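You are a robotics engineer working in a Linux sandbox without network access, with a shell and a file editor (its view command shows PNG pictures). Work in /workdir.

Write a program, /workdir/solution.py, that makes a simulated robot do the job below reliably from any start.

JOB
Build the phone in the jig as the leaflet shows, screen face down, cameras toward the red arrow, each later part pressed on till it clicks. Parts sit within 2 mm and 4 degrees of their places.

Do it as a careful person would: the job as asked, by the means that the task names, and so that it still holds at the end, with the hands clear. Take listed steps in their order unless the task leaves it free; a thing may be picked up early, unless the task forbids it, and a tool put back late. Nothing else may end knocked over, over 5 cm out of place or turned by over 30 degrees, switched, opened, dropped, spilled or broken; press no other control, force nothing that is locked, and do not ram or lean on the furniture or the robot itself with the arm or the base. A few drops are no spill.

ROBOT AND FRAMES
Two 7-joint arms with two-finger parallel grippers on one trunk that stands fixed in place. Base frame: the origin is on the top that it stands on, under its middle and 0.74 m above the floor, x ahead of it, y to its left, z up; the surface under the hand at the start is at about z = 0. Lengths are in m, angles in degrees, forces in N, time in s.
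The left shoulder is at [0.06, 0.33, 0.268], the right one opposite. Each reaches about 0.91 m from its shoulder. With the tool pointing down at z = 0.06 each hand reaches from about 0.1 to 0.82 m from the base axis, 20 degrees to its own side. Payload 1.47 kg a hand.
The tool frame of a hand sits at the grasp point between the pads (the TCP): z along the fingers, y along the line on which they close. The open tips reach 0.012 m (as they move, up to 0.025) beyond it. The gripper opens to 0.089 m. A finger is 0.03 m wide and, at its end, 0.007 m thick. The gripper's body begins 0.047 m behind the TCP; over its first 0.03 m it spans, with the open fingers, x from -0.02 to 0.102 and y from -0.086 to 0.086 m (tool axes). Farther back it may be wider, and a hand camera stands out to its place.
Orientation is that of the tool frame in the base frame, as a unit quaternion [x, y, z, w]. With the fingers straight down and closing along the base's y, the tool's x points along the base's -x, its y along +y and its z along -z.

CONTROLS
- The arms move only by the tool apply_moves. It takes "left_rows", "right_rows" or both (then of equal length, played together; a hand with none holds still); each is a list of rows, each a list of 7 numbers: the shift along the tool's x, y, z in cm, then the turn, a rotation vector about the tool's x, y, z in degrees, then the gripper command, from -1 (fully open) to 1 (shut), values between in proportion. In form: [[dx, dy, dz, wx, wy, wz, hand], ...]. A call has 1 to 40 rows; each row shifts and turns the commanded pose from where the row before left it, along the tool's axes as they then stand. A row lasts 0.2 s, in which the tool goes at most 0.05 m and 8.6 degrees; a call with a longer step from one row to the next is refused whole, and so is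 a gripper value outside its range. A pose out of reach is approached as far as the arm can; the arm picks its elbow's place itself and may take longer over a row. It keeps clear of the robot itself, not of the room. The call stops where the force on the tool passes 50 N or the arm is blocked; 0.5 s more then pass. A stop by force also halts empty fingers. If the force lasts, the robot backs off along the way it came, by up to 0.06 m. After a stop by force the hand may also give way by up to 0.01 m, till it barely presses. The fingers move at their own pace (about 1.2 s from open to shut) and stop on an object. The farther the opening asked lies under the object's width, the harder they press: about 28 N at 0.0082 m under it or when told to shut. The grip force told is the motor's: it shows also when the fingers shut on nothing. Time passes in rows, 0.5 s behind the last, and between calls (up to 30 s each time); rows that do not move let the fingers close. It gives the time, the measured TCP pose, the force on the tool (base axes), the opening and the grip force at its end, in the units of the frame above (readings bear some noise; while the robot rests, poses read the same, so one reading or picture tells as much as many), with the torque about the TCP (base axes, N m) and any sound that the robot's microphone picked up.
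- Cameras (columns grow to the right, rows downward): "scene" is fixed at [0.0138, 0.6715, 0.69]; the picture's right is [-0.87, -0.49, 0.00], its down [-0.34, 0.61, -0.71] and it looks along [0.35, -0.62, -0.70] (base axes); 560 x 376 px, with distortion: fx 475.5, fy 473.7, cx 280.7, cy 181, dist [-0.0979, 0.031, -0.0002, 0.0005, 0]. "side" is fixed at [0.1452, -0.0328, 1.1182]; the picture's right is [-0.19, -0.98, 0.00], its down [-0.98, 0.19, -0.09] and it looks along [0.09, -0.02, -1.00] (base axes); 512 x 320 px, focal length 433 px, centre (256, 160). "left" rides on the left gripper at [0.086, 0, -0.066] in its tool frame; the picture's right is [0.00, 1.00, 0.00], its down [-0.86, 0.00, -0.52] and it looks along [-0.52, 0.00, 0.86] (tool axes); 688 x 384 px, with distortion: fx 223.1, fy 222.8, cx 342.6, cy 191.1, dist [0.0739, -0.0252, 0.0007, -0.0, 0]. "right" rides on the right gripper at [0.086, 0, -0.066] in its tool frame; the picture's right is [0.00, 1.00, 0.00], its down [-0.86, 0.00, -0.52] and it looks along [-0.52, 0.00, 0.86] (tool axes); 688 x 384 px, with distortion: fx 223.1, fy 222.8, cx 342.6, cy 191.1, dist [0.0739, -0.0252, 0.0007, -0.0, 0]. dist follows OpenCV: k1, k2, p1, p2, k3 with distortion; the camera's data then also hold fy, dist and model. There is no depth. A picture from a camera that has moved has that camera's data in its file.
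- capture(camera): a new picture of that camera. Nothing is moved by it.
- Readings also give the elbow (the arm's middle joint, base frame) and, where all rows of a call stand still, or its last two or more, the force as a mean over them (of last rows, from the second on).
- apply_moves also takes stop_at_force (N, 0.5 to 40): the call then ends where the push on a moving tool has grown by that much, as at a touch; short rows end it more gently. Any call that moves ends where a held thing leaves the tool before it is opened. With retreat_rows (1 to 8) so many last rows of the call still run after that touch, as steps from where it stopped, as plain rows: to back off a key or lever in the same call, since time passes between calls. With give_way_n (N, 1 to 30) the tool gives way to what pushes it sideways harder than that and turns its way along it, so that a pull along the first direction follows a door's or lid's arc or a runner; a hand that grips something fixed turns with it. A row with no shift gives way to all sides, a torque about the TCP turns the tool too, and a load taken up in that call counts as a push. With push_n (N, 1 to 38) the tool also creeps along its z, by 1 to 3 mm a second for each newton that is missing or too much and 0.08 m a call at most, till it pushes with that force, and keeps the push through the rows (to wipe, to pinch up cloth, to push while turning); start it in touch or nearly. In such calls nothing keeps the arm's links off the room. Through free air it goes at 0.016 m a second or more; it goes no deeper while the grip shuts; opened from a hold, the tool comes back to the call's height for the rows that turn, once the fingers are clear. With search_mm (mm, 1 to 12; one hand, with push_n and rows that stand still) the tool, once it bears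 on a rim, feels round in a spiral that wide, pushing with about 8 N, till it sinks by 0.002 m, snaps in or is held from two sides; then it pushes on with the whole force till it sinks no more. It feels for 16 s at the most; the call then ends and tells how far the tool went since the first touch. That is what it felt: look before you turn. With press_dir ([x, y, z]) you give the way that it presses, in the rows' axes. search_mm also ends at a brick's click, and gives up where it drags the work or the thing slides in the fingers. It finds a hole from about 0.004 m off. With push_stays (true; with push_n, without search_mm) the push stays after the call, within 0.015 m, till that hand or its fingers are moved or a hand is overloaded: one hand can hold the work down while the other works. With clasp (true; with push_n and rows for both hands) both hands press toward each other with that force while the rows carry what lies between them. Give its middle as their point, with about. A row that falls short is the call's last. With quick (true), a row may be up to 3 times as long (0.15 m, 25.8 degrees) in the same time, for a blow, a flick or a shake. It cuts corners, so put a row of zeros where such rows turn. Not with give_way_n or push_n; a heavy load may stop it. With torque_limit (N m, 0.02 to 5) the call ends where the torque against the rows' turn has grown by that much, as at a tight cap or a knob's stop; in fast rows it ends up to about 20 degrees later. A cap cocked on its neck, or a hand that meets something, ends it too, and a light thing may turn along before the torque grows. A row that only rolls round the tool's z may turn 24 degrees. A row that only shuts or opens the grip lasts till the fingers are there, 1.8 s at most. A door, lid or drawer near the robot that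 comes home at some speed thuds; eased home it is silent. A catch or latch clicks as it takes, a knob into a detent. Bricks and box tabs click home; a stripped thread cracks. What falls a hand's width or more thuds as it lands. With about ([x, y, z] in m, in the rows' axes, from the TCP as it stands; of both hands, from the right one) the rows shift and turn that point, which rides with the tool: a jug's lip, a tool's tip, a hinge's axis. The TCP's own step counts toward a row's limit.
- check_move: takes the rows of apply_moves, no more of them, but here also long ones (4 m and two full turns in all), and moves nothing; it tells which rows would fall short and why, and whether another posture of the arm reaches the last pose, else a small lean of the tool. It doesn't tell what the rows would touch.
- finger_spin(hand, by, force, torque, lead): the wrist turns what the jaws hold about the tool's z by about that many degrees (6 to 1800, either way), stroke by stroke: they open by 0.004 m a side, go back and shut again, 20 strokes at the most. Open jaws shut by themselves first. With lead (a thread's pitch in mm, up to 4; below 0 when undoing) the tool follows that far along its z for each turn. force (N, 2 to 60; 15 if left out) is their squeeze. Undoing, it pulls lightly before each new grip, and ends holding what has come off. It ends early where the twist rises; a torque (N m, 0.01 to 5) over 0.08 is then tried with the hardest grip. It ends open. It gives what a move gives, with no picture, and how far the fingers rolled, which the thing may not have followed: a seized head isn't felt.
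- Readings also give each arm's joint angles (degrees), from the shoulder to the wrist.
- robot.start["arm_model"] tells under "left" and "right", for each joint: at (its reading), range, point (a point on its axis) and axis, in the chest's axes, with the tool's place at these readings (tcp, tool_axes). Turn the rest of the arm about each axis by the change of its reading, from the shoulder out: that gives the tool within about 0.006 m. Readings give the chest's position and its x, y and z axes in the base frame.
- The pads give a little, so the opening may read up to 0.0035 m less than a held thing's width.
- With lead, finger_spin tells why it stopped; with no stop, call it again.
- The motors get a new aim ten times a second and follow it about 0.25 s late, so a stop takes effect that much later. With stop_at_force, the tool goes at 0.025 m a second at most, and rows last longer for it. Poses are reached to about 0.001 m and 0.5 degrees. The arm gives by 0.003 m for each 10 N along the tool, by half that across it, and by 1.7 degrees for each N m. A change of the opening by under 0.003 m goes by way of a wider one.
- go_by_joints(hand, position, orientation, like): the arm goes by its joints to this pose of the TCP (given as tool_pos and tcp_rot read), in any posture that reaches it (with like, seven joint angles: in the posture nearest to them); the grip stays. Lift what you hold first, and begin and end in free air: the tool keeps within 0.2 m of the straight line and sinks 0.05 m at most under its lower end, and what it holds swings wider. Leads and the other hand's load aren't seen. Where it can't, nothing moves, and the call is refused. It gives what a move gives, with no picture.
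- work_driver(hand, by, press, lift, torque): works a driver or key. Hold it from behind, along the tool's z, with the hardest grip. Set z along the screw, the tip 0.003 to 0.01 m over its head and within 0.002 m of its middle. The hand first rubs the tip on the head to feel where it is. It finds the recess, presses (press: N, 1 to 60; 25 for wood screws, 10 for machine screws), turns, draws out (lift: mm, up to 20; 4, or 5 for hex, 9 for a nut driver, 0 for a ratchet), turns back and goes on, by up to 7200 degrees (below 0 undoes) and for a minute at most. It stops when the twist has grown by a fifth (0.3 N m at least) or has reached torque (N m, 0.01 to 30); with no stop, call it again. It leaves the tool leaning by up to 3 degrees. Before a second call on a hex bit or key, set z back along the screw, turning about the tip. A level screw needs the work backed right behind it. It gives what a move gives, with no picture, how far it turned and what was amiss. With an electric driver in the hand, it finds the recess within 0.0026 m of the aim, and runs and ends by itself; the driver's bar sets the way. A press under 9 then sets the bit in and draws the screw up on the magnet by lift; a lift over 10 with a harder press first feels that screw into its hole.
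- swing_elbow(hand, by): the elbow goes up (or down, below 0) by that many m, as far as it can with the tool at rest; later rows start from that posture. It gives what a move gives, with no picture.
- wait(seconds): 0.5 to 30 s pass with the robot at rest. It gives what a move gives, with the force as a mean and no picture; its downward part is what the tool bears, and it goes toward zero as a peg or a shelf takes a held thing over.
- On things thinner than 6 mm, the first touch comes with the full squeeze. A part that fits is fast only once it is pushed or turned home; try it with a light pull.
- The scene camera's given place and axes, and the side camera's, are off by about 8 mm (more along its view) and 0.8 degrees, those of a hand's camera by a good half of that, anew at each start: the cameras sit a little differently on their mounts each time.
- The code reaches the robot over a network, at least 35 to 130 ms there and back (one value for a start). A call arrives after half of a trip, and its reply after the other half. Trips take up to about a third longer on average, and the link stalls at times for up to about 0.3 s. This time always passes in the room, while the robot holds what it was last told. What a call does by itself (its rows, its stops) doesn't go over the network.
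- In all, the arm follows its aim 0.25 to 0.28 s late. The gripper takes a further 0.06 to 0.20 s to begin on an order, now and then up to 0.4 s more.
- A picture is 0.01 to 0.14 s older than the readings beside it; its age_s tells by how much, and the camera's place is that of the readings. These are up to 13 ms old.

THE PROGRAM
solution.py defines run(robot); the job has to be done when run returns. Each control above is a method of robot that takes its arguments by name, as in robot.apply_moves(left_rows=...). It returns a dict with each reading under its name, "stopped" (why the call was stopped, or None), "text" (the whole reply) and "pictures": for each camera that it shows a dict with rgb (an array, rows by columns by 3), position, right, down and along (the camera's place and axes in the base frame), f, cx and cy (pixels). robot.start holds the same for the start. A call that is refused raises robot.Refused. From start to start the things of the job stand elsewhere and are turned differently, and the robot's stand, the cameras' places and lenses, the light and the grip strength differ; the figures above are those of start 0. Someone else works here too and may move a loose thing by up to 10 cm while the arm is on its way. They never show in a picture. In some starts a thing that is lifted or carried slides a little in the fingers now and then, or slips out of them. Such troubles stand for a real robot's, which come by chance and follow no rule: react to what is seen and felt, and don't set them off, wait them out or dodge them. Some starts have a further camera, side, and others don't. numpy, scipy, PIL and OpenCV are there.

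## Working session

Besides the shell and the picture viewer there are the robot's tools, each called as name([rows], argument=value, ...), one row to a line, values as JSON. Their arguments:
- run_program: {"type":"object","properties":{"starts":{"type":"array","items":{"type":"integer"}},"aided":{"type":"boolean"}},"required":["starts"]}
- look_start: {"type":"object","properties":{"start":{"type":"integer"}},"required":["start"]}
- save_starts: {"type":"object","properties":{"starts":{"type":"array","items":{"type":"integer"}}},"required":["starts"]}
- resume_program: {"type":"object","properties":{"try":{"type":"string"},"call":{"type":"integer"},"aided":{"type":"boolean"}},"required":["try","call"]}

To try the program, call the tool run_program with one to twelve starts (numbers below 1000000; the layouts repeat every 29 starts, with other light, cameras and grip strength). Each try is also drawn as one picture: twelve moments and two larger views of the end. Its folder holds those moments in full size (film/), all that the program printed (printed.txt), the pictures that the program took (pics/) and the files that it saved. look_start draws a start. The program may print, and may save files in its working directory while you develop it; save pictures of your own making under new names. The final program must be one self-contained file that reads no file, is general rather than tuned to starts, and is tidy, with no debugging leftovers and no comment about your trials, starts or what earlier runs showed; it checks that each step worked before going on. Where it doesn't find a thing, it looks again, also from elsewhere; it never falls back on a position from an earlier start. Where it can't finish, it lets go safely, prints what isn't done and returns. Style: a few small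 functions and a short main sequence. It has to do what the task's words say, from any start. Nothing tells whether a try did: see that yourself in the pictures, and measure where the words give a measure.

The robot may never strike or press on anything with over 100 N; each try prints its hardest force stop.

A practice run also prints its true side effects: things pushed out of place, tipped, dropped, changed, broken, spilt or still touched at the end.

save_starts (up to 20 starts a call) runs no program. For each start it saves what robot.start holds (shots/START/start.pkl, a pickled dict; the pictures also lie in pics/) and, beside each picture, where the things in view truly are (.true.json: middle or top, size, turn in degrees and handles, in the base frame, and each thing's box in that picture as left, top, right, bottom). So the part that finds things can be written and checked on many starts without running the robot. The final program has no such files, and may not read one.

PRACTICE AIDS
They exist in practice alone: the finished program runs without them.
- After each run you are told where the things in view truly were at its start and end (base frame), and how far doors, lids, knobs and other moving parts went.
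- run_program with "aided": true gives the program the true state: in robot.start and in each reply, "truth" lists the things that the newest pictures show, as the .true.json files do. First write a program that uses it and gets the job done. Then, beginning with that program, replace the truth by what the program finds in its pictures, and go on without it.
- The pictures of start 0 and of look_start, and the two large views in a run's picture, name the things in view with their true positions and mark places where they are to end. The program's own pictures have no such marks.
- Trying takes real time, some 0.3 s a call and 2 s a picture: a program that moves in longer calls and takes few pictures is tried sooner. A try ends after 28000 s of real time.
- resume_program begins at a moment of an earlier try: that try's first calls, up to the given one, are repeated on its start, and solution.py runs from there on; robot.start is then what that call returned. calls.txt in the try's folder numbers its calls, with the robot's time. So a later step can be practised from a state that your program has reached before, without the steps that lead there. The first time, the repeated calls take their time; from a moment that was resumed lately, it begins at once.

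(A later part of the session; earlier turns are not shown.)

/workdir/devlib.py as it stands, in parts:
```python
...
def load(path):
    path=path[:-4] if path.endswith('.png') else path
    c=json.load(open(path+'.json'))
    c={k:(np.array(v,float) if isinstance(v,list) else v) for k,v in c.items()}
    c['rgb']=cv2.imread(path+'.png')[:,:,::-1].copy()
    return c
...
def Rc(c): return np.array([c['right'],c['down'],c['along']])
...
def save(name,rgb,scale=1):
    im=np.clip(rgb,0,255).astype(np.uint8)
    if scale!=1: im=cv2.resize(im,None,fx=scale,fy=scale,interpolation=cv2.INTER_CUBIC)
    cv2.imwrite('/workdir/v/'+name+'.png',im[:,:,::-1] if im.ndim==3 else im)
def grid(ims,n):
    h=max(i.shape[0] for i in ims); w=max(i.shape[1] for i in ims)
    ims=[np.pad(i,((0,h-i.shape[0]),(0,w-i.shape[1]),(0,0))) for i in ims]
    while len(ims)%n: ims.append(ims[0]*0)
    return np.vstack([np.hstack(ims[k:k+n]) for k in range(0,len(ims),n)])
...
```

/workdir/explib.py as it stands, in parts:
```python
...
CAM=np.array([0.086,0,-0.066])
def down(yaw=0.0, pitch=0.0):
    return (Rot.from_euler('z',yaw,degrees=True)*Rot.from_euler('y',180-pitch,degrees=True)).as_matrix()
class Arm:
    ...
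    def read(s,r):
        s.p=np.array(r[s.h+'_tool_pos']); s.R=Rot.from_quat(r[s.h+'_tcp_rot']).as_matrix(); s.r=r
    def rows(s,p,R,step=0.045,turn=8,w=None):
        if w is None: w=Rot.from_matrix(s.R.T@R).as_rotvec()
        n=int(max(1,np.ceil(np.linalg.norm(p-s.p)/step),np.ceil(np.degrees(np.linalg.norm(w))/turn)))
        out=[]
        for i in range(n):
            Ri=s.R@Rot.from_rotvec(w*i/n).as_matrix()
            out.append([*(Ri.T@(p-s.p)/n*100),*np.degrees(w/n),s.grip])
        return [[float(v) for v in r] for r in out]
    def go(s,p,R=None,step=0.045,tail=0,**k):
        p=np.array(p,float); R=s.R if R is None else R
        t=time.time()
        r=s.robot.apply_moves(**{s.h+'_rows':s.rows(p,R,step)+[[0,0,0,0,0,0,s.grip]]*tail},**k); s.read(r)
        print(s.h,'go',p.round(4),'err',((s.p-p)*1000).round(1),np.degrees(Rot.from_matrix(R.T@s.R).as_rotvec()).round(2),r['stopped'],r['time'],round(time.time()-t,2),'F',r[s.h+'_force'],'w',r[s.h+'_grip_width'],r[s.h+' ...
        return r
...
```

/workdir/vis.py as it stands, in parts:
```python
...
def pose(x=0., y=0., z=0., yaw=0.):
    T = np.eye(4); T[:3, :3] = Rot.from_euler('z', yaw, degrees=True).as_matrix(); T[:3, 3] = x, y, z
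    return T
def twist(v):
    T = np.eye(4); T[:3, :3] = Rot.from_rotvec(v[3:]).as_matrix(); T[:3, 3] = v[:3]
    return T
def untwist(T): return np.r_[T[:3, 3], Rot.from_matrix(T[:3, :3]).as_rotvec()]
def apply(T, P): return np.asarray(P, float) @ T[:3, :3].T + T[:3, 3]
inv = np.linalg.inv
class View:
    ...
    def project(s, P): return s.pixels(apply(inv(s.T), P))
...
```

View /workdir/v/a.png

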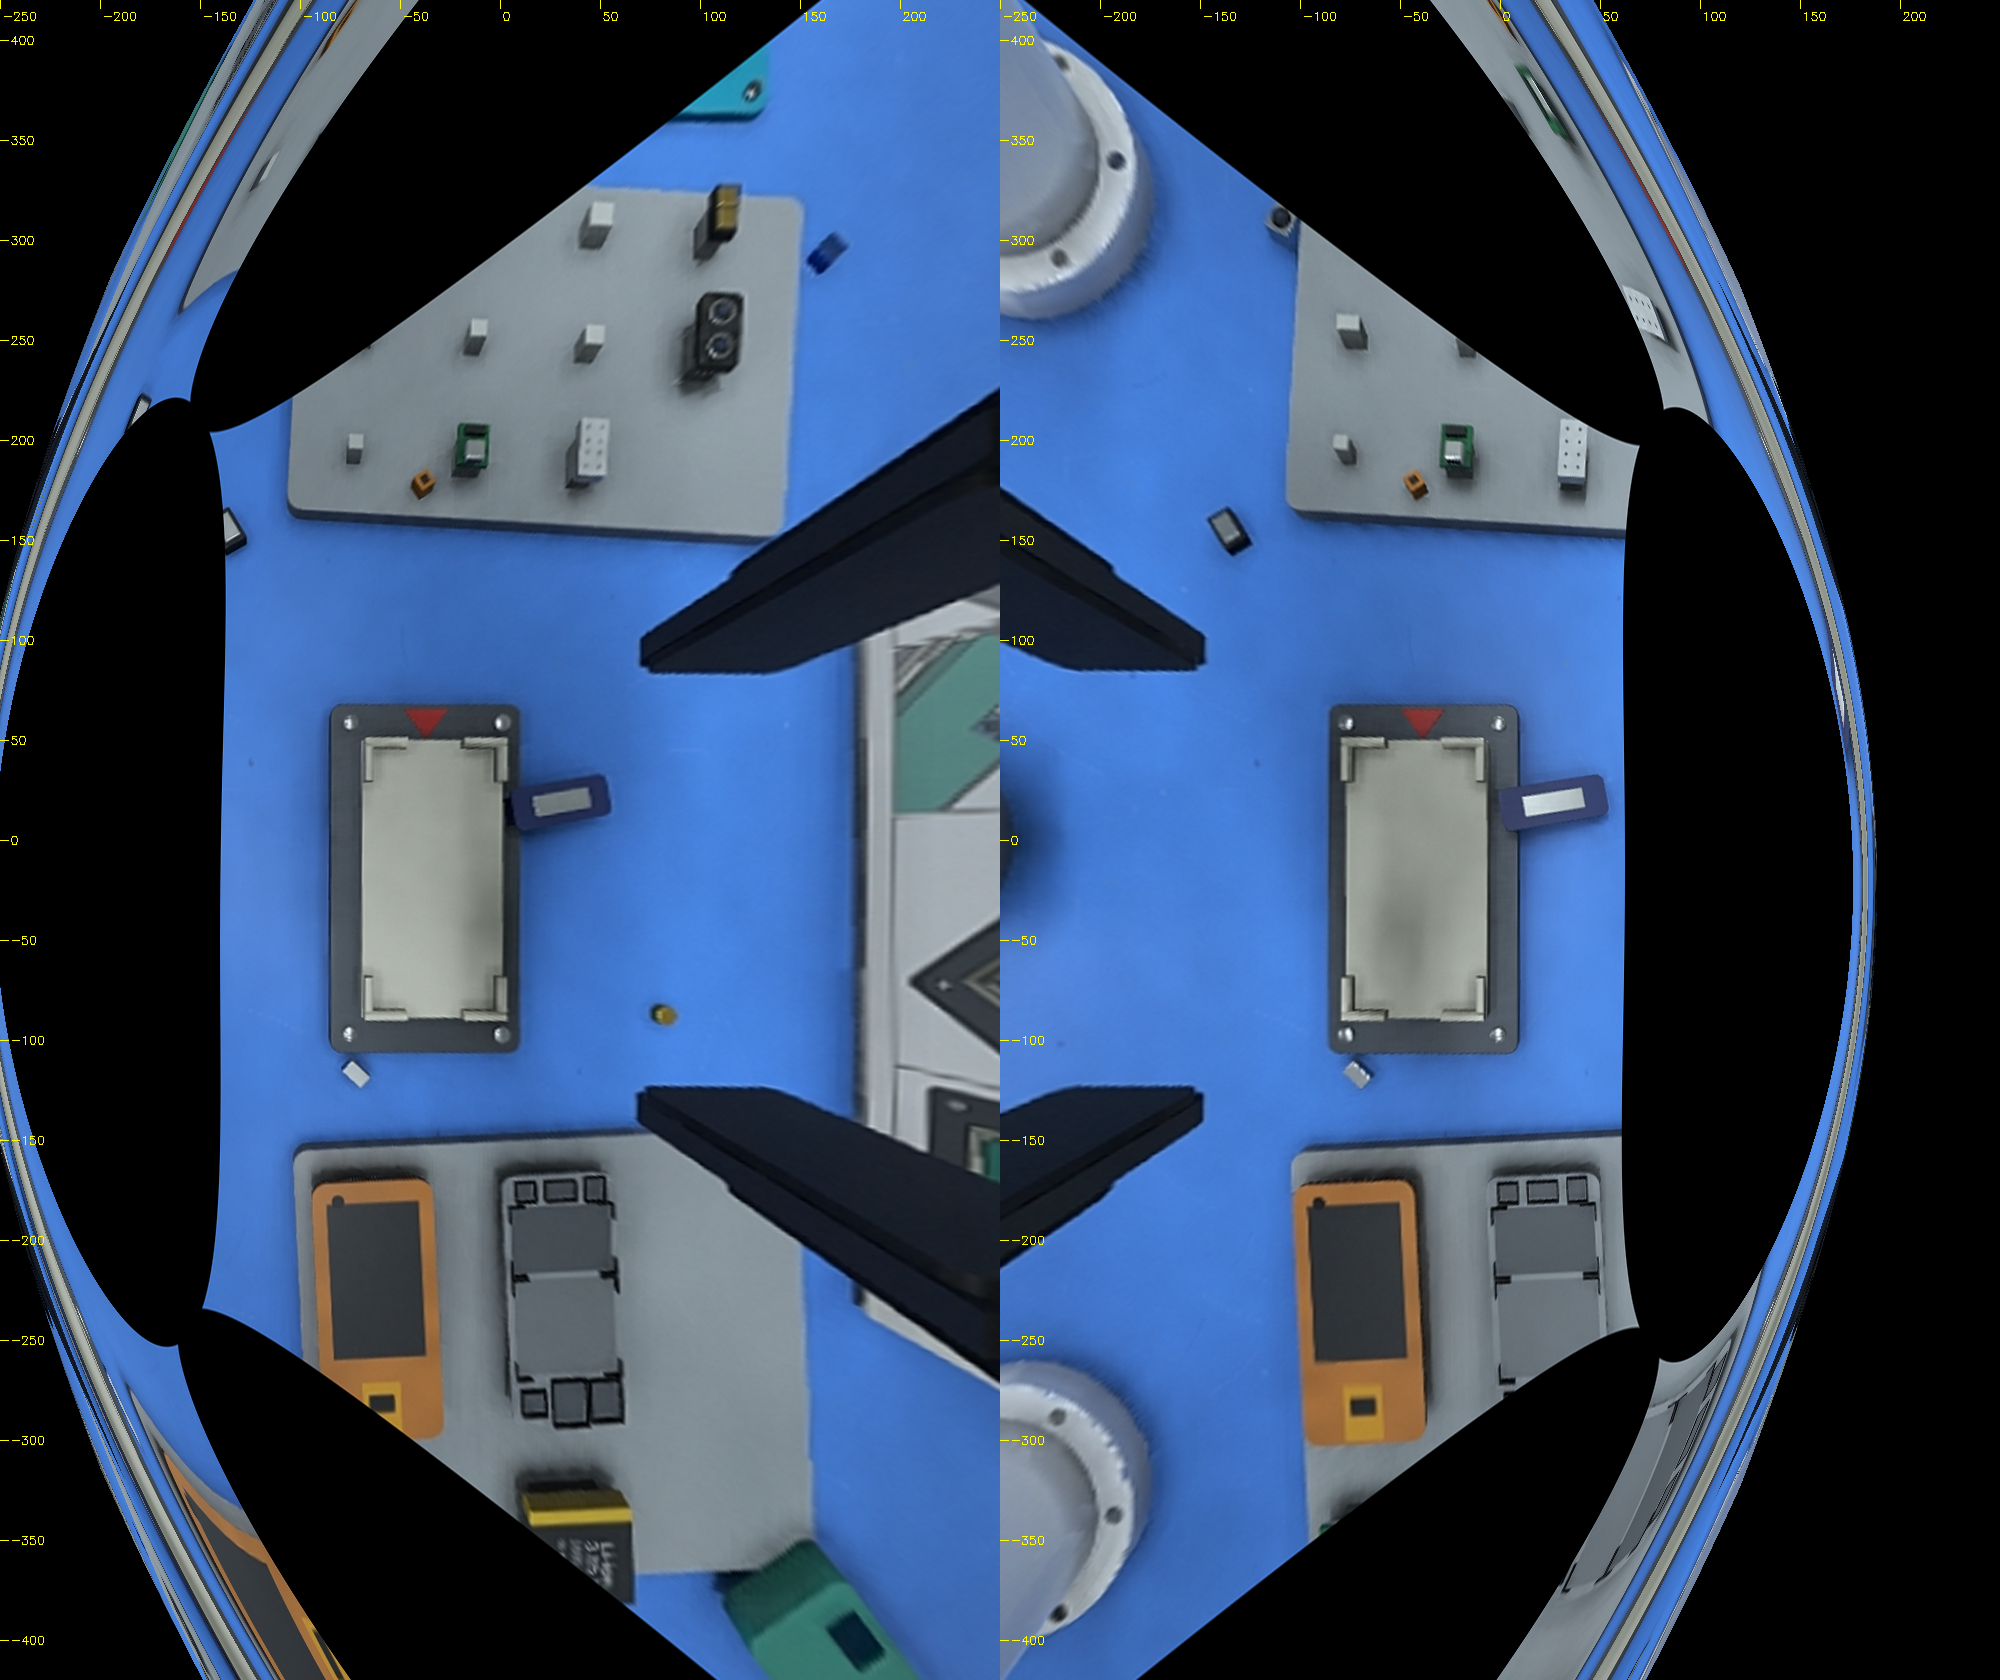

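```bash
cd /workdir; cat > t2.py <<'E'
import devlib,pickle,time,sys
from vis import *
from scipy.optimize import least_squares
from scipy.ndimage import map_coordinates
raw=pickle.load(open('runs/005_start0/left.pkl','rb'))[:15]
S=[View(c) for c in raw]
P,T,X,E=pickle.load(open('j0.pkl','rb'))
# rectangles: x,y,z,yaw,lx,ly ; margin ; decal?
rects=[([262.4,-19.6,14,-90,132,66.6],24,False),([262.4,-19.6,6,-90,174,94.6],8,False),([235.5,-216,15.6,-87,74,44],6,True),([237,-226,15.6,-87,124,58],9,False)]
def pts(r,m,n=24):
    x,y,z,yaw,lx,ly=r; out=[];nr=[]
    for s in (1,-1):
        t=np.linspace(-1,1,n)
        out.append(np.c_[t*(lx/2-m),s*ly/2+0*t,0*t]); nr.append(np.tile([0,s,0],(n,1)))
        out.append(np.c_[s*lx/2+0*t,t*(ly/2-m),0*t]); nr.append(np.tile([s,0,0],(n,1)))
    T=pose(x,y,z,yaw); return apply(T,np.vstack(out)),np.vstack(nr)@T[:3,:3].T
f0,c0,d0=S[0].f.copy(),S[0].c.copy(),S[0].dist.copy()
n=len(S); nr=len(rects)
def setup(x):
    X=twist(x[:6]*[1,1,1,.01,.01,.01])
    for i,v in enumerate(S):
        v.f=f0*(1+x[6]*.01+np.array([0,x[11]*.01])); v.c=c0+x[7:9]; v.dist=d0+np.r_[x[9:11]*.01,0,0,0]
        e=x[12+6*nr+6*i:18+6*nr+6*i]; v.T=v.raw@X; v.T[:3,3]+=e[:3]; v.T[:3,:3]=Rot.from_rotvec(e[3:]*np.pi/180).as_matrix()@v.T[:3,:3]
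    return [pts(x[12+6*k:18+6*k],rects[k][1]) for k in range(nr)]
def measure(x,rng):
    G=setup(x); obs=[]
    for v in S:
        o=[]
        for k,(Pw,N) in enumerate(G):
            Q=apply(inv(v.T),Pw); uv=v.project(Pw); t=v.project(Pw+np.cross(N,[0,0,1])*.5)-uv; t/=np.linalg.norm(t,axis=1)[:,None]+1e-9; nn=np.c_[-t[:,1],t[:,0]]
            ok=(Q[:,2]>20)&(uv[:,0]>6)&(uv[:,0]<682)&(uv[:,1]>6)&(uv[:,1]<378)&~((uv[:,1]>240)&(abs(uv[:,0]-343)>70)&(abs(uv[:,0]-343)<230))
            if not rects[k][2]: ok&=((v.T[:3,3]-Pw)*N).sum(1)<-3
            s=np.arange(-rng,rng+.01,.1); prof=0
            for a in (-1,0,1):
                q=uv[:,None]+nn[:,None]*s[None,:,None]+t[:,None]*a
                prof=prof+np.stack([map_coordinates(v.rgb[...,c].astype(float),[q[...,1],q[...,0]],order=1) for c in range(3)],-1)
            g=np.linalg.norm(prof[:,10:]-prof[:,:-10],axis=2)/3; ss=s[5:-5]
            w=np.maximum(g-0.6*g.max(1,keepdims=True),0)*(abs(ss-ss[g.argmax(1)][:,None])<1.5); off=(w*ss).sum(1)/(w.sum(1)+1e-9)
            ok&=g.max(1)>15
            o.append((ok,(uv+nn*off[:,None])[ok],nn[ok]))
        obs.append(o)
    return obs
def solve(x0,sig,rngs):
    x=x0.copy()
    for rng in rngs:
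        obs=measure(x,rng)
        def res(x):
            G=setup(x)
            return np.concatenate([((v.project(G[k][0][ok])-q)*nn).sum(1)/.3 for v,o in zip(S,obs) for k,(ok,q,nn) in enumerate(o)]+[(x-x0)/sig])
        for it in range(4):
            r=res(x); J=np.stack([(res(x+np.eye(len(x))[i]*1e-3)-r)/1e-3 for i in range(len(x))],1) if it==0 else J
            w=1/(1+r**2/1.5); w[-len(x):]=1
            H=J.T@(J*w[:,None]); x=x-np.linalg.solve(H,J.T@(w*r))
    r=res(x)[:-len(x)]*.3
    print('n',len(r),'mad px',1.48*np.median(abs(r)),'X',x[:6],'intr',x[6:12],'sd',np.sqrt(np.diag(inv(H)))[:12]); print(x[12:12+6*nr].reshape(-1,6))
    return x
x0=np.r_[untwist(X)*[1,1,1,100,100,100],np.zeros(6),np.concatenate([r[0] for r in rects]),np.zeros(6*n)]
def sig(i,e,r): return np.r_[[5,5,5,1,1,1],np.array([1,3,3,2,2,.3])*i,[3,3,1,1,3,3]*nr,([e]*3+[r]*3)*n]
x=solve(x0,sig(1e-4,1e-4,1e-4),[5,3,2.5]); x0[12:]=x[12:]
x=solve(x0,sig(1,1e-4,1e-4),[2.5,2.5])
for i in (1e-4,1):
  x=solve(x0,sig(i,.5,.1),[2.5,2.5])
  for c,e in zip(raw,x[12+6*nr:].reshape(-1,6)): print(e,'tcp-cam',(c['p']+c['R']@[0.086,0,-0.066]-c['position'])*1000, np.degrees(Rot.from_matrix(c['R']@np.array([[0,-.8557,-.5175],[1,0,0],[0,-.5175,.8557]])@devlib.Rc(c)).as_rotvec()))
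E
python3 t2.py
```

```text
n 2990 mad px 0.28697224951533506 X [ 0.31  -5.244 -3.606  0.51   0.061  0.333] intr [ 0. -0. -0. -0. -0. -0.] sd [0.028 0.045 0.06  0.014 0.018 0.024 0.    0.    0.    0.    0.    0.   ]
[[ 262.312  -19.519   13.366  -90.078  133.474   67.526]
 [ 262.298  -19.51     5.007  -90.042  175.734   95.845]
 [ 235.11  -210.869   15.145  -87.446   74.568   44.028]
 [ 235.805 -226.597   14.618  -87.362  124.164   58.588]]
n 2986 mad px 0.2506489001138421 X [ 0.191 -4.827 -3.864  0.107 -0.017  0.412] intr [ 1.148 -0.395  1.526  0.027 -0.103 -0.366] sd [0.032 0.056 0.14  0.045 0.019 0.025 0.08  0.054 0.124 0.111 0.039 0.027]
[[ 262.299  -19.519   13.587  -90.101  132.102   66.812]
 [ 262.281  -19.534    5.026  -90.086  174.305   94.995]
 [ 235.118 -209.19    15.233  -87.452   73.663   43.767]
 [ 235.753 -224.976   14.524  -87.37   123.289   58.492]]
n 2985 mad px 0.12067692608269259 X [ 0.184 -5.524 -3.834  0.359  0.176  0.125] intr [ 0. -0. -0. -0. -0. -0.] sd [0.242 0.271 0.678 0.058 0.153 0.248 0.    0.    0.    0.    0.    0.   ]
[[ 262.314  -19.52    13.266  -89.92   133.765   67.756]
 [ 262.299  -19.523    4.81   -89.902  176.313   96.198]
 [ 235.482 -210.932   15.156  -87.143   74.238   44.099]
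 [ 236.189 -226.475   14.608  -87.046  124.1     58.726]]
[ 0.082  0.042  0.015 -0.026 -0.037 -0.001] tcp-cam [ 1.3   -0.272 -0.1  ] [-0.022 -0.033  0.084]
[-0.048 -0.158  0.015 -0.007 -0.068  0.011] tcp-cam [ 1.071 -0.48  -0.073] [-0.047 -0.089 -0.012]
[-0.008  0.261 -0.164  0.036  0.009 -0.014] tcp-cam [ 1.429 -0.085 -0.062] [-0.158 -0.001  0.108]
[-0.234 -0.059 -0.075 -0.015  0.011  0.036] tcp-cam [ 0.646 -0.387 -0.162] [-0.083 -0.004  0.014]
[ 0.031  0.224  0.306 -0.099 -0.03  -0.05 ] tcp-cam [ 1.328 -0.006  0.29 ] [-0.047 -0.052  0.067]
[ 0.005 -0.199  0.082 -0.009  0.044  0.037] tcp-cam [0.636 0.007 0.078] [-0.019  0.095  0.091]
[ 0.403 -0.078  0.058 -0.056  0.113  0.035] tcp-cam [ 0.925 -0.036  0.148] [-0.07   0.078  0.027]
[-0.039  0.256  0.013 -0.074  0.048  0.023] tcp-cam [ 0.574 -0.174 -0.049] [-0.008  0.085 -0.011]
[-0.219 -0.208  0.036  0.002  0.092 -0.023] tcp-cam [-0.037 -0.559 -0.044] [-0.007  0.076  0.066]
[ 0.077  0.089 -0.4    0.009  0.057  0.005] tcp-cam [ 0.332  0.264 -0.773] [-0.062  0.089  0.031]
[ 0.134 -0.231  0.179  0.073 -0.006 -0.045] tcp-cam [ 0.427 -0.568 -0.093] [-0.071 -0.012  0.131]
[-0.164  0.016  0.104  0.056 -0.     0.078] tcp-cam [ 0.763 -0.721 -0.266] [-0.022  0.057  0.022]
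[-0.094 -0.083 -0.253  0.006  0.024 -0.075] tcp-cam [ 0.263 -0.141 -0.244] [-0.052  0.046  0.022]
[ 0.149 -0.069  0.129 -0.013 -0.005  0.022] tcp-cam [0.799 0.009 0.178] [-0.048  0.004 -0.033]
[-0.095  0.197  0.027 -0.044  0.002 -0.047] tcp-cam [ 0.768 -0.3    0.128] [-0.038 -0.027  0.039]
n 2985 mad px 0.12096984887328886 X [-0.095 -5.367 -3.537  0.497  0.159  0.125] intr [-0.211 -0.483 -0.084 -0.044 -0.014 -0.149] sd [0.25  0.372 0.746 0.177 0.154 0.25  0.322 0.127 0.536 0.185 0.066 0.108]
[[ 262.323  -19.503   13.326  -89.892  133.763   67.704]
 [ 262.314  -19.497    4.826  -89.876  176.399   96.188]
 [ 235.44  -211.29    15.097  -87.145   74.507   44.215]
 [ 236.146 -227.161   14.514  -87.065  124.443   58.926]]
[ 0.02  -0.04   0.051  0.019 -0.047  0.024] tcp-cam [ 1.3   -0.272 -0.1  ] [-0.022 -0.033  0.084]
[-0.002 -0.236 -0.002 -0.008 -0.075  0.024] tcp-cam [ 1.071 -0.48  -0.073] [-0.047 -0.089 -0.012]
[ 0.045  0.247 -0.171  0.031 -0.007 -0.032] tcp-cam [ 1.429 -0.085 -0.062] [-0.158 -0.001  0.108]
[-0.318 -0.098 -0.019  0.004  0.012  0.041] tcp-cam [ 0.646 -0.387 -0.162] [-0.083 -0.004  0.014]
[ 0.033  0.302  0.268 -0.106 -0.036 -0.029] tcp-cam [ 1.328 -0.006  0.29 ] [-0.047 -0.052  0.067]
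[-0.01  -0.053  0.029 -0.025  0.036  0.016] tcp-cam [0.636 0.007 0.078] [-0.019  0.095  0.091]
[ 0.386 -0.005  0.047 -0.072  0.102  0.036] tcp-cam [ 0.925 -0.036  0.148] [-0.07   0.078  0.027]
[-0.156  0.151  0.049 -0.051  0.003  0.012] tcp-cam [ 0.574 -0.174 -0.049] [-0.008  0.085 -0.011]
[-0.14  -0.277  0.099  0.013  0.088 -0.026] tcp-cam [-0.037 -0.559 -0.044] [-0.007  0.076  0.066]
[ 0.11   0.293 -0.405 -0.018  0.076  0.012] tcp-cam [ 0.332  0.264 -0.773] [-0.062  0.089  0.031]
[ 0.179 -0.305  0.152  0.091  0.006 -0.03 ] tcp-cam [ 0.427 -0.568 -0.093] [-0.071 -0.012  0.131]
[-0.11   0.029 -0.     0.037  0.001  0.025] tcp-cam [ 0.763 -0.721 -0.266] [-0.022  0.057  0.022]
[-0.003 -0.102 -0.185  0.013  0.016 -0.063] tcp-cam [ 0.263 -0.141 -0.244] [-0.052  0.046  0.022]
[ 0.132 -0.003  0.118 -0.026 -0.003  0.01 ] tcp-cam [0.799 0.009 0.178] [-0.048  0.004 -0.033]
[-0.186  0.123  0.063 -0.007 -0.005 -0.031] tcp-cam [ 0.768 -0.3    0.128] [-0.038 -0.027  0.039]
```

```bash
cd /workdir; cat > solution.py <<'E'
import sys; sys.path.insert(0,'/workdir')
from explib import *
RC=np.array([[0,-.8557,-.5175],[1,0,0],[0,-.5175,.8557]])
def run(robot):
    L=Arm(robot,'left')
    def campose():
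        c=robot.capture(camera='left')['pictures']['left']
        R=Rot.from_matrix(np.array([c['right'],c['down'],c['along']]).T@RC.T).as_matrix()
        return c['position']-R@CAM,R
    p,R=campose()
    def dead(q,Q,**k):
        nonlocal p,R
        L.p,L.R=p,R; q=np.array(q,float)
        r=robot.apply_moves(left_rows=L.rows(q,Q),**k); L.read(r); p,R=q,Q
        a,A=campose()
        print(q*1000,'cam',((a-q)*1000).round(2),np.degrees(Rot.from_matrix(A@Q.T).as_rotvec()).round(2),'tcp',((L.p-q)*1000).round(2),np.degrees(Rot.from_matrix(L.R@Q.T).as_rotvec()).round(2))
    b=np.array([0.30,-0.02,0.06])
    dead(b,down())
    for i in range(1,6): dead(b+[0.0002*i,0,0],down())
    for i in range(1,4): dead(b+[0.001,0.001*i,0],down())
    for i in range(3):
        dead(b+[0,0,0.03],down()); dead(b,down())
    for i in range(2):
        dead(b+[0.1,0.2,0.05],down(90)); dead(b,down())
    dead(b,down(0.5)); dead(b,down(1.0))
    L.go([0.40,0.05,0.04],down()); L.grip=1; L.go(L.p)
    for f in (2,5,15):
        r=L.go([0.40,0.05,0.015],down(),stop_at_force=f); print(r['text'].split('right_tool')[0]); print(campose()[0])
        r=robot.wait(seconds=0.5); print(r['left_force'],r['left_tool_pos'])
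        L.go(L.p+[0,0,0.005])
    r=L.go(L.p,push_n=10,tail=8); print(r['text'].split('right_tool')[0]);print(campose()[0])
    L.go(L.p+[0,0,0.005])
    for g in (0.8,0.6,0.3,0,-0.5,-1):
        L.grip=g; L.go([0.40,0.05,0.032],down()); L.go([0.40,0.05,0.0],down(),stop_at_force=3,step=0.002); print('grip',g,campose()[0]);L.go(L.p+[0,0,0.01])
    L.go([0.3,0.1,0.15],down())
    t=time.time(); r=robot.check_move(left_rows=[[10,20,5,0,0,0,-1],[5,5,5,0,0,0,-1],[5,5,0,0,0,0,-1]]); print(r,time.time()-t)
    r=robot.check_move(left_rows=[[0,0,0,0,0,170,-1]]); print(r)
    r=robot.go_by_joints(hand='left',position=[0.3,0.3,0.15],orientation=list(Rot.from_matrix(down(-150)).as_quat())); print(r['text'])
    r=robot.swing_elbow(hand='left',by=-0.05); print(r['text'])
E
```

```text
(no output)
```

run_program(starts=[0])

```text
start 0: the program ran to its end; ended at 73 s after 89 calls; force stops 0; side effects: none; picture: runs/006_start0/film.png
truly, at the start (base frame, m): touch screen middle [0.237, -0.226, 0.014], turned -87.0 degrees; phone chassis middle [0.327, -0.222, 0.015], turned -87.0 degrees; headphone socket middle [0.233, 0.307, 0.016], turned -93.0 degrees; earpiece middle [0.229, -0.119, 0.002], turned 47.0 degrees; selfie camera middle [0.26, 0.175, 0.008], turned 123.0 degrees; port board middle [0.282, 0.188, 0.015], turned -93.0 degrees; loudspeaker middle [0.163, 0.158, 0.002], turned -59.0 degrees; vibration motor middle [0.387, -0.089, 0.002], turned -126.0 degrees; mainboard middle [0.242, -0.343, 0.015], turned -87.0 degrees; wide camera middle [0.19, 0.314, 0.002], turned 151.0 degrees; zoom camera middle [0.468, 0.3, 0.002], turned -47.0 degrees; chip shield middle [0.338, 0.185, 0.015], turned -93.0 degrees; card reader middle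 [0.4, 0.297, 0.015], turned -93.0 degrees; pouch battery middle [0.332, -0.339, 0.016], turned -87.0 degrees; board cover middle [0.296, -0.467, 0.004], turned -166.0 degrees; speaker cover middle [0.329, 0.018, 0.006], turned -79.0 degrees
truly, at the end (base frame, m): touch screen middle [0.237, -0.226, 0.014], turned -87.0 degrees; phone chassis middle [0.327, -0.222, 0.015], turned -87.0 degrees; headphone socket middle [0.233, 0.307, 0.016], turned -93.0 degrees; port board middle [0.282, 0.188, 0.015], turned -93.0 degrees; loudspeaker middle [0.163, 0.158, 0.002], turned -59.0 degrees; vibration motor middle [0.387, -0.089, 0.002], turned -126.0 degrees; mainboard middle [0.242, -0.343, 0.015], turned -87.0 degrees; wide camera middle [0.19, 0.314, 0.002], turned 151.0 degrees; zoom camera middle [0.468, 0.3, 0.002], turned -47.0 degrees; chip shield middle [0.338, 0.185, 0.015], turned -93.0 degrees; card reader middle [0.4, 0.297, 0.015], turned -93.0 degrees; pouch battery middle [0.332, -0.339, 0.016], turned -87.0 degrees; board cover middle [0.296, -0.467, 0.004], turned -166.0 degrees; speaker cover middle [0.397, 0.047, 0.003], turned -78.0 degrees; back shell middle [0.471, -0.415, 0.009], turned -53.0 degrees; camera bezel middle [0.397, 0.239, 0.015], turned -93.0 degrees
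93 0.0223] err [-0.2  0.2  0.2] [ 0.11 -0.11 -0.  ] None 67.2 0.61 F [0.5, 0.2, 1.2] w 0.0888 0.1 
left go [0.3  0.1  0.15] err [-0.2  0.4 -0.7] [-0.   -0.11 -0.11] None 68.7 1.17 F [-0.4, 0.0, 0.4] w 0.0888 0.1 
{'stopped': None, 'text': "left hand would fall short: row 1, 2, 3 (row 1: the arm would meet the robot's body; short by 0.039 m and 0.0 degrees; no clear posture reaches the last pose from here)", 'left hand would fall short': "row 1, 2, 3 (row 1: the arm would meet the robot's body; short by 0.039 m and 0.0 degrees; no clear posture reaches the last pose from here)", 'pictures': {}} 0.5570197105407715
{'stopped': None, 'text': 'left hand would fall short: row 1 (row 1: joint 2, 7 at its end (1 is at the shoulder); short by 0.001 m and 69.0 degrees; another posture of the arm reaches the last pose)', 'left hand would fall short': 'row 1 (row 1: joint 2, 7 at its end (1 is at the shoulder); short by 0.001 m and 69.0 degrees; another posture of the arm reaches the last pose)', 'pictures': {}}
time: 72.2
left_tool_pos: [0.3002, 0.2999, 0.1496]
left_tcp_rot: [0.966, 0.259, 0.001, 0.001]
left_force: [-0.8, -0.7, -0.5]
left_torque: [-0.01, -0.05, 0.0]
left_grip_width: 0.0888
left_gripper_force: 0.0
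left_joint angles: [-48.2, -67.5, 51.5, 162.4, 47.6, 79.0, -4.2]
left_elbow: [-0.0826, 0.1073, 0.4082]
right_tool_pos: [0.4534, -0.4411, 0.2629]
right_tcp_rot: [0.0, 1.0, 0.0, 0.0]
right_force: [0.0, 0.1, 0.0]
right_torque: [0.01, 0.01, -0.01]
right_grip_width: 0.0887
right_gripper_force: 0.1
right_joint angles: [-66.6, -19.0, 45.3, 124.3, 14.3, 69.8, 152.1]
right_elbow: [0.0697, -0.2584, 0.5586]
chest position: [-0.0001, 0.0001, 0.268]
chest axes: [[1.0, 0.0, 0.0], [0.0, 1.0, 0.0], [0.0, 0.0, 1.0]]
time: 73.1
left_tool_pos: [0.3002, 0.2998, 0.1496]
left_tcp_rot: [0.966, 0.259, 0.001, 0.001]
left_force: [-0.7, 0.2, 0.0]
left_torque: [0.0, -0.02, 0.01]
left_grip_width: 0.0888
left_gripper_force: 0.0
left_joint angles: [-50.3, -69.9, 52.8, 162.0, 49.3, 81.2, -6.0]
left_elbow: [-0.0783, 0.1004, 0.3989]
left hand out of reach, approached as far as the arm can: row 1
right_tool_pos: [0.4534, -0.4411, 0.2628]
right_tcp_rot: [0.0, 1.0, 0.0, 0.0]
right_force: [0.5, -0.2, -0.5]
right_torque: [0.01, 0.01, 0.02]
right_grip_width: 0.0887
right_gripper_force: 0.0
right_joint angles: [-66.6, -19.0, 45.3, 124.3, 14.3, 69.8, 152.1]
right_elbow: [0.0697, -0.2584, 0.5586]
chest position: [-0.0001, 0.0001, 0.268]
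chest axes: [[1.0, 0.0, 0.0], [0.0, 1.0, 0.0], [0.0, 0.0, 1.0]]
```

```bash
cd /workdir; cat runs/006_start0/printed.txt | grep -v '^right\|^chest\|elbow:'
```

```text
[300. -20.  60.] cam [-0.9   0.12 -0.33] [0.17 0.08 0.02] tcp [ 0.6 -0.3 -0.3] [0.11 0.11 0.11]
[300.2 -20.   60. ] cam [-0.7  -0.06  0.  ] [ 0.03 -0.    0.01] tcp [ 0.4 -0.2 -0.1] [0. 0. 0.]
[300.4 -20.   60. ] cam [-0.51 -0.67  0.19] [ 0.02  0.01 -0.  ] tcp [ 0.2 -0.3 -0.1] [0. 0. 0.]
[300.6 -20.   60. ] cam [ 0.29 -0.55 -0.01] [0.03 0.   0.01] tcp [ 1.2 -0.6 -0.1] [0. 0. 0.]
[300.8 -20.   60. ] cam [ 0.09 -0.66 -0.01] [0.03 0.   0.  ] tcp [ 1.  -0.6 -0.1] [0. 0. 0.]
[301. -20.  60.] cam [-0.11 -0.66 -0.01] [0.03 0.   0.  ] tcp [ 0.8 -0.6 -0.1] [0. 0. 0.]
[301. -19.  60.] cam [-0.01 -0.15 -0.02] [0.03 0.01 0.01] tcp [ 1.1 -0.1 -0.1] [0. 0. 0.]
[301. -18.  60.] cam [-0.39 -0.15  0.11] [ 0.02 -0.    0.02] tcp [ 0.9 -0.4 -0.1] [0. 0. 0.]
[301. -17.  60.] cam [-0.7  -0.46  0.1 ] [0.01 0.   0.02] tcp [ 0.5 -0.5 -0.2] [0. 0. 0.]
[300. -20.  90.] cam [-0.02  0.33 -0.1 ] [-0.01 -0.07  0.03] tcp [ 0.9  0.5 -0.4] [-0.    0.    0.11]
[300. -20.  60.] cam [-0.89 -0.56  0.08] [0.1  0.08 0.02] tcp [ 0.4 -1.2  0.2] [0.11 0.   0.11]
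[300. -20.  90.] cam [-0.82 -0.84  0.5 ] [-0.02 -0.07 -0.01] tcp [ 0.1 -1.   0.2] [ 0.   -0.11  0.  ]
[300. -20.  60.] cam [-0.48  0.2  -0.6 ] [0.12 0.07 0.04] tcp [ 1.1 -0.3 -0.3] [-0.    0.    0.11]
[300. -20.  90.] cam [-0.15 -0.14 -1.04] [-0.02 -0.04 -0.01] tcp [ 0.8 -0.3 -1.3] [0. 0. 0.]
[300. -20.  60.] cam [ 0.04 -0.25 -0.67] [0.08 0.05 0.04] tcp [ 1.6 -0.7 -0.5] [-0.    0.    0.11]
[400. 180. 110.] cam [-0.28 -0.86 -0.21] [-0.14  0.03  0.23] tcp [ 0.5 -0.9 -0.7] [-0.08  0.08  0.32]
[300. -20.  60.] cam [-0.44 -0.36 -1.02] [ 0.34 -0.05  0.17] tcp [ 0.9 -0.9 -1.1] [ 0.34 -0.11  0.23]
[400. 180. 110.] cam [ 0.13 -0.01  0.53] [-0.18 -0.06  0.09] tcp [0.3 0.1 0.1] [-0.16  0.    0.16]
[300. -20.  60.] cam [-0.3  -0.1  -0.97] [ 0.11 -0.09  0.11] tcp [ 0.8 -0.1 -1.3] [ 0.11 -0.11  0.11]
[300. -20.  60.] cam [-0.09  0.12 -0.76] [ 0.04 -0.09 -0.25] tcp [ 0.9  0.1 -1. ] [ 0.   -0.11 -0.16]
[300. -20.  60.] cam [-0.1   0.18 -1.05] [ 0.03 -0.1   0.03] tcp [ 0.9  0.1 -1. ] [ 0.   -0.11  0.15]
left go [0.4  0.05 0.04] err [ 0.7 -0.5  0.8] [0.   0.11 0.23] None 28.7 0.8 F [0.4, 0.0, 0.0] w 0.0887 0.2 
left go [0.4007 0.0495 0.0408] err [ 0.2  0.4 -0.1] [-0.11 -0.11 -0.  ] None 30.6 1.53 F [-0.4, 0.2, 0.6] w 0.0002 18.0 
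left go [0.4   0.05  0.015] err [-0.3 -1.6 15.6] [-0.11  0.    0.23] stopped in row 1 (left hand): the force on the tool changed by as much as was asked; the commanded pose now lies on the row's line, as far along as the tool got 32.0 1.1 F [-0.5, 0.6, 0.1] w 0.0002 21.9 ["stopped in row 1 (left hand): the force on the tool changed by as much as was asked; the commanded pose now lies on the row's line, as far along as the tool got"]
time: 32.0
left_tool_pos: [0.3997, 0.0484, 0.0306]
left_tcp_rot: [0.002, 1.0, 0.001, 0.0]
left_force: [-0.5, 0.6, 0.1]
left_torque: [-0.02, 0.01, -0.01]
left_grip_width: 0.0002
left_gripper_force: 21.9
left_joint angles: [38.0, 15.4, 1.7, 134.9, -1.0, 29.8, -139.8]

[0.39845545 0.04879654 0.0307423 ]
[-0.1, 0.3, 0.8] [0.4006, 0.0491, 0.0307]
left go [0.3997 0.0484 0.0356] err [ 0.8  0.7 -1. ] [ 0.11 -0.    0.  ] None 33.9 0.78 F [-0.4, -0.8, -0.3] w 0.0002 17.7 
left go [0.4   0.05  0.015] err [ 0.3 -0.3 15.8] [-0.11  0.    0.23] stopped in row 1 (left hand): the force on the tool changed by as much as was asked; the commanded pose now lies on the row's line, as far along as the tool got 35.0 1.87 F [-0.3, -0.4, 0.8] w 0.0002 18.6 ["stopped in row 1 (left hand): the force on the tool changed by as much as was asked; the commanded pose now lies on the row's line, as far along as the tool got"]
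time: 35.0
left_tool_pos: [0.4003, 0.0497, 0.0308]
left_tcp_rot: [0.002, 1.0, 0.001, 0.0]
left_force: [-0.3, -0.4, 0.8]
left_torque: [-0.01, -0.01, 0.02]
left_grip_width: 0.0002
left_gripper_force: 18.6
left_joint angles: [37.6, 15.4, 1.9, 135.0, -1.1, 29.8, -139.9]

[0.39929051 0.04978171 0.030788  ]
[0.6, -0.3, 1.6] [0.4002, 0.0497, 0.0308]
left go [0.4003 0.0497 0.0358] err [ 0.  -0.6 -0.4] [ 0.11 -0.    0.  ] None 36.9 0.93 F [-1.2, -0.5, 0.1] w 0.0002 18.2 
left go [0.4   0.05  0.015] err [ 0.6 -1.1 15.7] [-0.   -0.11 -0.34] stopped in row 1 (left hand): the force on the tool changed by as much as was asked; the commanded pose now lies on the row's line, as far along as the tool got 38.3 1.63 F [0.8, 0.4, 1.9] w 0.0002 22.7 ["stopped in row 1 (left hand): the force on the tool changed by as much as was asked; the commanded pose now lies on the row's line, as far along as the tool got"]
time: 38.3
left_tool_pos: [0.4006, 0.0489, 0.0307]
left_tcp_rot: [-0.003, 1.0, 0.0, 0.001]
left_force: [0.8, 0.4, 1.9]
left_torque: [0.02, -0.02, -0.01]
left_grip_width: 0.0002
left_gripper_force: 22.7
left_joint angles: [37.3, 15.4, 2.1, 135.0, -1.2, 29.6, -139.2]

[0.39950871 0.0493158  0.0309432 ]
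[0.1, 0.2, 2.0] [0.4004, 0.0488, 0.0307]
left go [0.4006 0.0489 0.0357] err [-1.   0.6  0.2] [0. 0. 0.] None 40.1 1.49 F [-0.4, -0.2, -0.2] w 0.0002 17.8 
left go [0.3996 0.0495 0.0359] err [ 1.3 -1.  -5.6] [ 0.11  0.   -0.  ] None 42.5 3.04 F [-2.2, 0.8, 7.4] w 0.0002 22.1 
time: 42.5
left_tool_pos: [0.4009, 0.0485, 0.0303]
left_tcp_rot: [-0.003, 1.0, -0.001, 0.001]
left_force: [-2.2, 0.8, 7.4]
left_mean force: [-2.28, 1.14, 8.24]
left_torque: [0.01, 0.09, -0.02]
left_grip_width: 0.0002
left_gripper_force: 22.1
left_joint angles: [37.1, 15.5, 2.4, 134.9, -1.3, 29.5, -139.2]

[0.39963864 0.0487095  0.03058138]
left go [0.4009 0.0485 0.0353] err [-0.7  1.  -3.6] [-0.11 -0.    0.  ] None 43.4 1.06 F [0.0, -0.5, 0.3] w 0.0002 17.5 
left go [0.4   0.05  0.032] err [-0.3  0.2 -0.5] [0.34 0.34 0.23] None 44.6 1.47 F [-0.2, 0.4, -1.1] w 0.0081 0.1 
left go [0.4  0.05 0.  ] err [-0.1  0.  31.4] [0.23 0.34 0.23] stopped in row 3 (left hand): the force on the tool changed by as much as was asked; the commanded pose now lies on the row's line, as far along as the tool got 45.8 1.97 F [0.2, 0.2, 0.3] w 0.0081 0.0 ["stopped in row 3 (left hand): the force on the tool changed by as much as was asked; the commanded pose now lies on the row's line, as far along as the tool got"]
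grip 0.8 [0.3987829  0.05032294 0.03156254]
left go [0.3999 0.05   0.0414] err [-0.4  0.5  0.1] [0.11 0.11 0.  ] None 46.6 0.95 F [-1.1, 0.3, -0.4] w 0.0081 0.1 
left go [0.4   0.05  0.032] err [ 0.6 -0.6 -0.6] [-0.46 -0.23  0.11] None 47.9 1.26 F [0.3, -1.3, 0.4] w 0.018 0.2 
left go [0.4  0.05 0.  ] err [ 0.6 -0.8 31.3] [-0.46 -0.23  0.11] stopped in row 2 (left hand): the force on the tool changed by as much as was asked; the commanded pose now lies on the row's line, as far along as the tool got 49.0 1.17 F [0.4, 0.7, 0.0] w 0.018 0.1 ["stopped in row 2 (left hand): the force on the tool changed by as much as was asked; the commanded pose now lies on the row's line, as far along as the tool got"]
grip 0.6 [0.39939589 0.04967254 0.0317566 ]
left go [0.4006 0.0492 0.0413] err [-0.5  0.7 -0.3] [ 0.   -0.    0.11] None 49.8 0.84 F [0.3, -0.4, -0.6] w 0.018 0.1 
left go [0.4   0.05  0.032] err [0.3 0.  0.4] [ 0.23  0.   -0.34] None 51.1 1.52 F [-0.5, -0.2, -0.6] w 0.0307 0.1 
left go [0.4  0.05 0.  ] err [ 0.7 -0.4 24.9] [ 0.23  0.   -0.34] stopped in row 6 (left hand): the force on the tool changed by as much as was asked; the commanded pose now lies on the row's line, as far along as the tool got 52.9 1.52 F [1.0, -0.8, 0.2] w 0.0307 0.1 ["stopped in row 6 (left hand): the force on the tool changed by as much as was asked; the commanded pose now lies on the row's line, as far along as the tool got"]
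grip 0.3 [0.39958165 0.04978942 0.02497673]
left go [0.4007 0.0496 0.0349] err [-0.2 -0.1 -0.3] [ 0.11  0.   -0.  ] None 53.7 0.89 F [0.3, 0.2, 0.5] w 0.0307 0.1 
left go [0.4   0.05  0.032] err [0.3 0.2 0.6] [-0.23  0.23  0.11] None 55.0 1.04 F [0.8, -0.3, -0.2] w 0.0446 0.1 
left go [0.4  0.05 0.  ] err [-0.4 -0.6 23.7] [-0.23  0.23  0.11] stopped in row 6 (left hand): the force on the tool changed by as much as was asked; the commanded pose now lies on the row's line, as far along as the tool got 56.9 1.96 F [-0.3, -0.1, 1.4] w 0.0446 0.0 ["stopped in row 6 (left hand): the force on the tool changed by as much as was asked; the commanded pose now lies on the row's line, as far along as the tool got"]
grip 0 [0.39861507 0.0499816  0.02373037]
left go [0.3996 0.0494 0.0337] err [-0.4  1.  -0.2] [0. 0. 0.] None 57.7 0.88 F [0.6, 0.0, -0.1] w 0.0446 0.1 
left go [0.4   0.05  0.032] err [ 0.4 -0.1  0.4] [ 0.   -0.46  0.11] None 59.0 0.97 F [-0.7, 0.3, 0.7] w 0.0672 0.0 
left go [0.4  0.05 0.  ] err [ 0.2 -0.3 19.5] [ 0.11 -0.23  0.23] stopped in row 9 (left hand): the force on the tool changed by as much as was asked; the commanded pose now lies on the row's line, as far along as the tool got 61.3 1.99 F [-1.4, -0.4, 0.4] w 0.0672 0.1 ["stopped in row 9 (left hand): the force on the tool changed by as much as was asked; the commanded pose now lies on the row's line, as far along as the tool got"]
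grip -0.5 [0.3991208  0.0499596  0.01968959]
left go [0.4002 0.0497 0.0295] err [ 0.6  0.8 -0.2] [ 0.11 -0.11 -0.  ] None 62.1 0.71 F [0.1, 0.7, 0.5] w 0.0672 0.1 
left go [0.4   0.05  0.032] err [-0.2  0.   0.3] [-0.    0.46 -0.11] None 63.4 1.1 F [0.2, -0.5, -0.4] w 0.0888 0.0 
left go [0.4  0.05 0.  ] err [-0.5 -0.7 12.3] [-0.34  0.   -0.11] stopped in row 12 (left hand): the force on the tool changed by as much as was asked; the commanded pose now lies on the row's line, as far along as the tool got 66.4 2.06 F [0.5, -1.0, 1.1] w 0.0888 0.1 ["stopped in row 12 (left hand): the force on the tool changed by as much as was asked; the commanded pose now lies on the row's line, as far along as the tool got"]
grip -1 [0.39814646 0.04956699 0.01263195]
left go [0.3995 0.0493 0.0223] err [-0.2  0.2  0.2] [ 0.11 -0.11 -0.  ] None 67.2 0.61 F [0.5, 0.2, 1.2] w 0.0888 0.1 
left go [0.3  0.1  0.15] err [-0.2  0.4 -0.7] [-0.   -0.11 -0.11] None 68.7 1.17 F [-0.4, 0.0, 0.4] w 0.0888 0.1 
{'stopped': None, 'text': "left hand would fall short: row 1, 2, 3 (row 1: the arm would meet the robot's body; short by 0.039 m and 0.0 degrees; no clear posture reaches the last pose from here)", 'left hand would fall short': "row 1, 2, 3 (row 1: the arm would meet the robot's body; short by 0.039 m and 0.0 degrees; no clear posture reaches the last pose from here)", 'pictures': {}} 0.5570197105407715
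{'stopped': None, 'text': 'left hand would fall short: row 1 (row 1: joint 2, 7 at its end (1 is at the shoulder); short by 0.001 m and 69.0 degrees; another posture of the arm reaches the last pose)', 'left hand would fall short': 'row 1 (row 1: joint 2, 7 at its end (1 is at the shoulder); short by 0.001 m and 69.0 degrees; another posture of the arm reaches the last pose)', 'pictures': {}}
time: 72.2
left_tool_pos: [0.3002, 0.2999, 0.1496]
left_tcp_rot: [0.966, 0.259, 0.001, 0.001]
left_force: [-0.8, -0.7, -0.5]
left_torque: [-0.01, -0.05, 0.0]
left_grip_width: 0.0888
left_gripper_force: 0.0
left_joint angles: [-48.2, -67.5, 51.5, 162.4, 47.6, 79.0, -4.2]
time: 73.1
left_tool_pos: [0.3002, 0.2998, 0.1496]
left_tcp_rot: [0.966, 0.259, 0.001, 0.001]
left_force: [-0.7, 0.2, 0.0]
left_torque: [0.0, -0.02, 0.01]
left_grip_width: 0.0888
left_gripper_force: 0.0
left_joint angles: [-50.3, -69.9, 52.8, 162.0, 49.3, 81.2, -6.0]
left hand out of reach, approached as far as the arm can: row 1
```

```bash
cd /workdir; ls runs/006_start0/film; python3 - <<'E'
from devlib import *
fs=sorted(glob.glob('runs/006_start0/pics/*_left.png'))
print(len(fs))
save('a',grid([cv2.resize(load(f)['rgb'],(344,192),interpolation=cv2.INTER_AREA) for f in fs[1::2][:16]],4))
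E
```

```text
00_0s.png
01_5s.png
02_17s.png
03_23s.png
04_29s.png
05_34s.png
06_45s.png
07_50s.png
08_55s.png
09_61s.png
10_72s.png
11_73s.png
33
```

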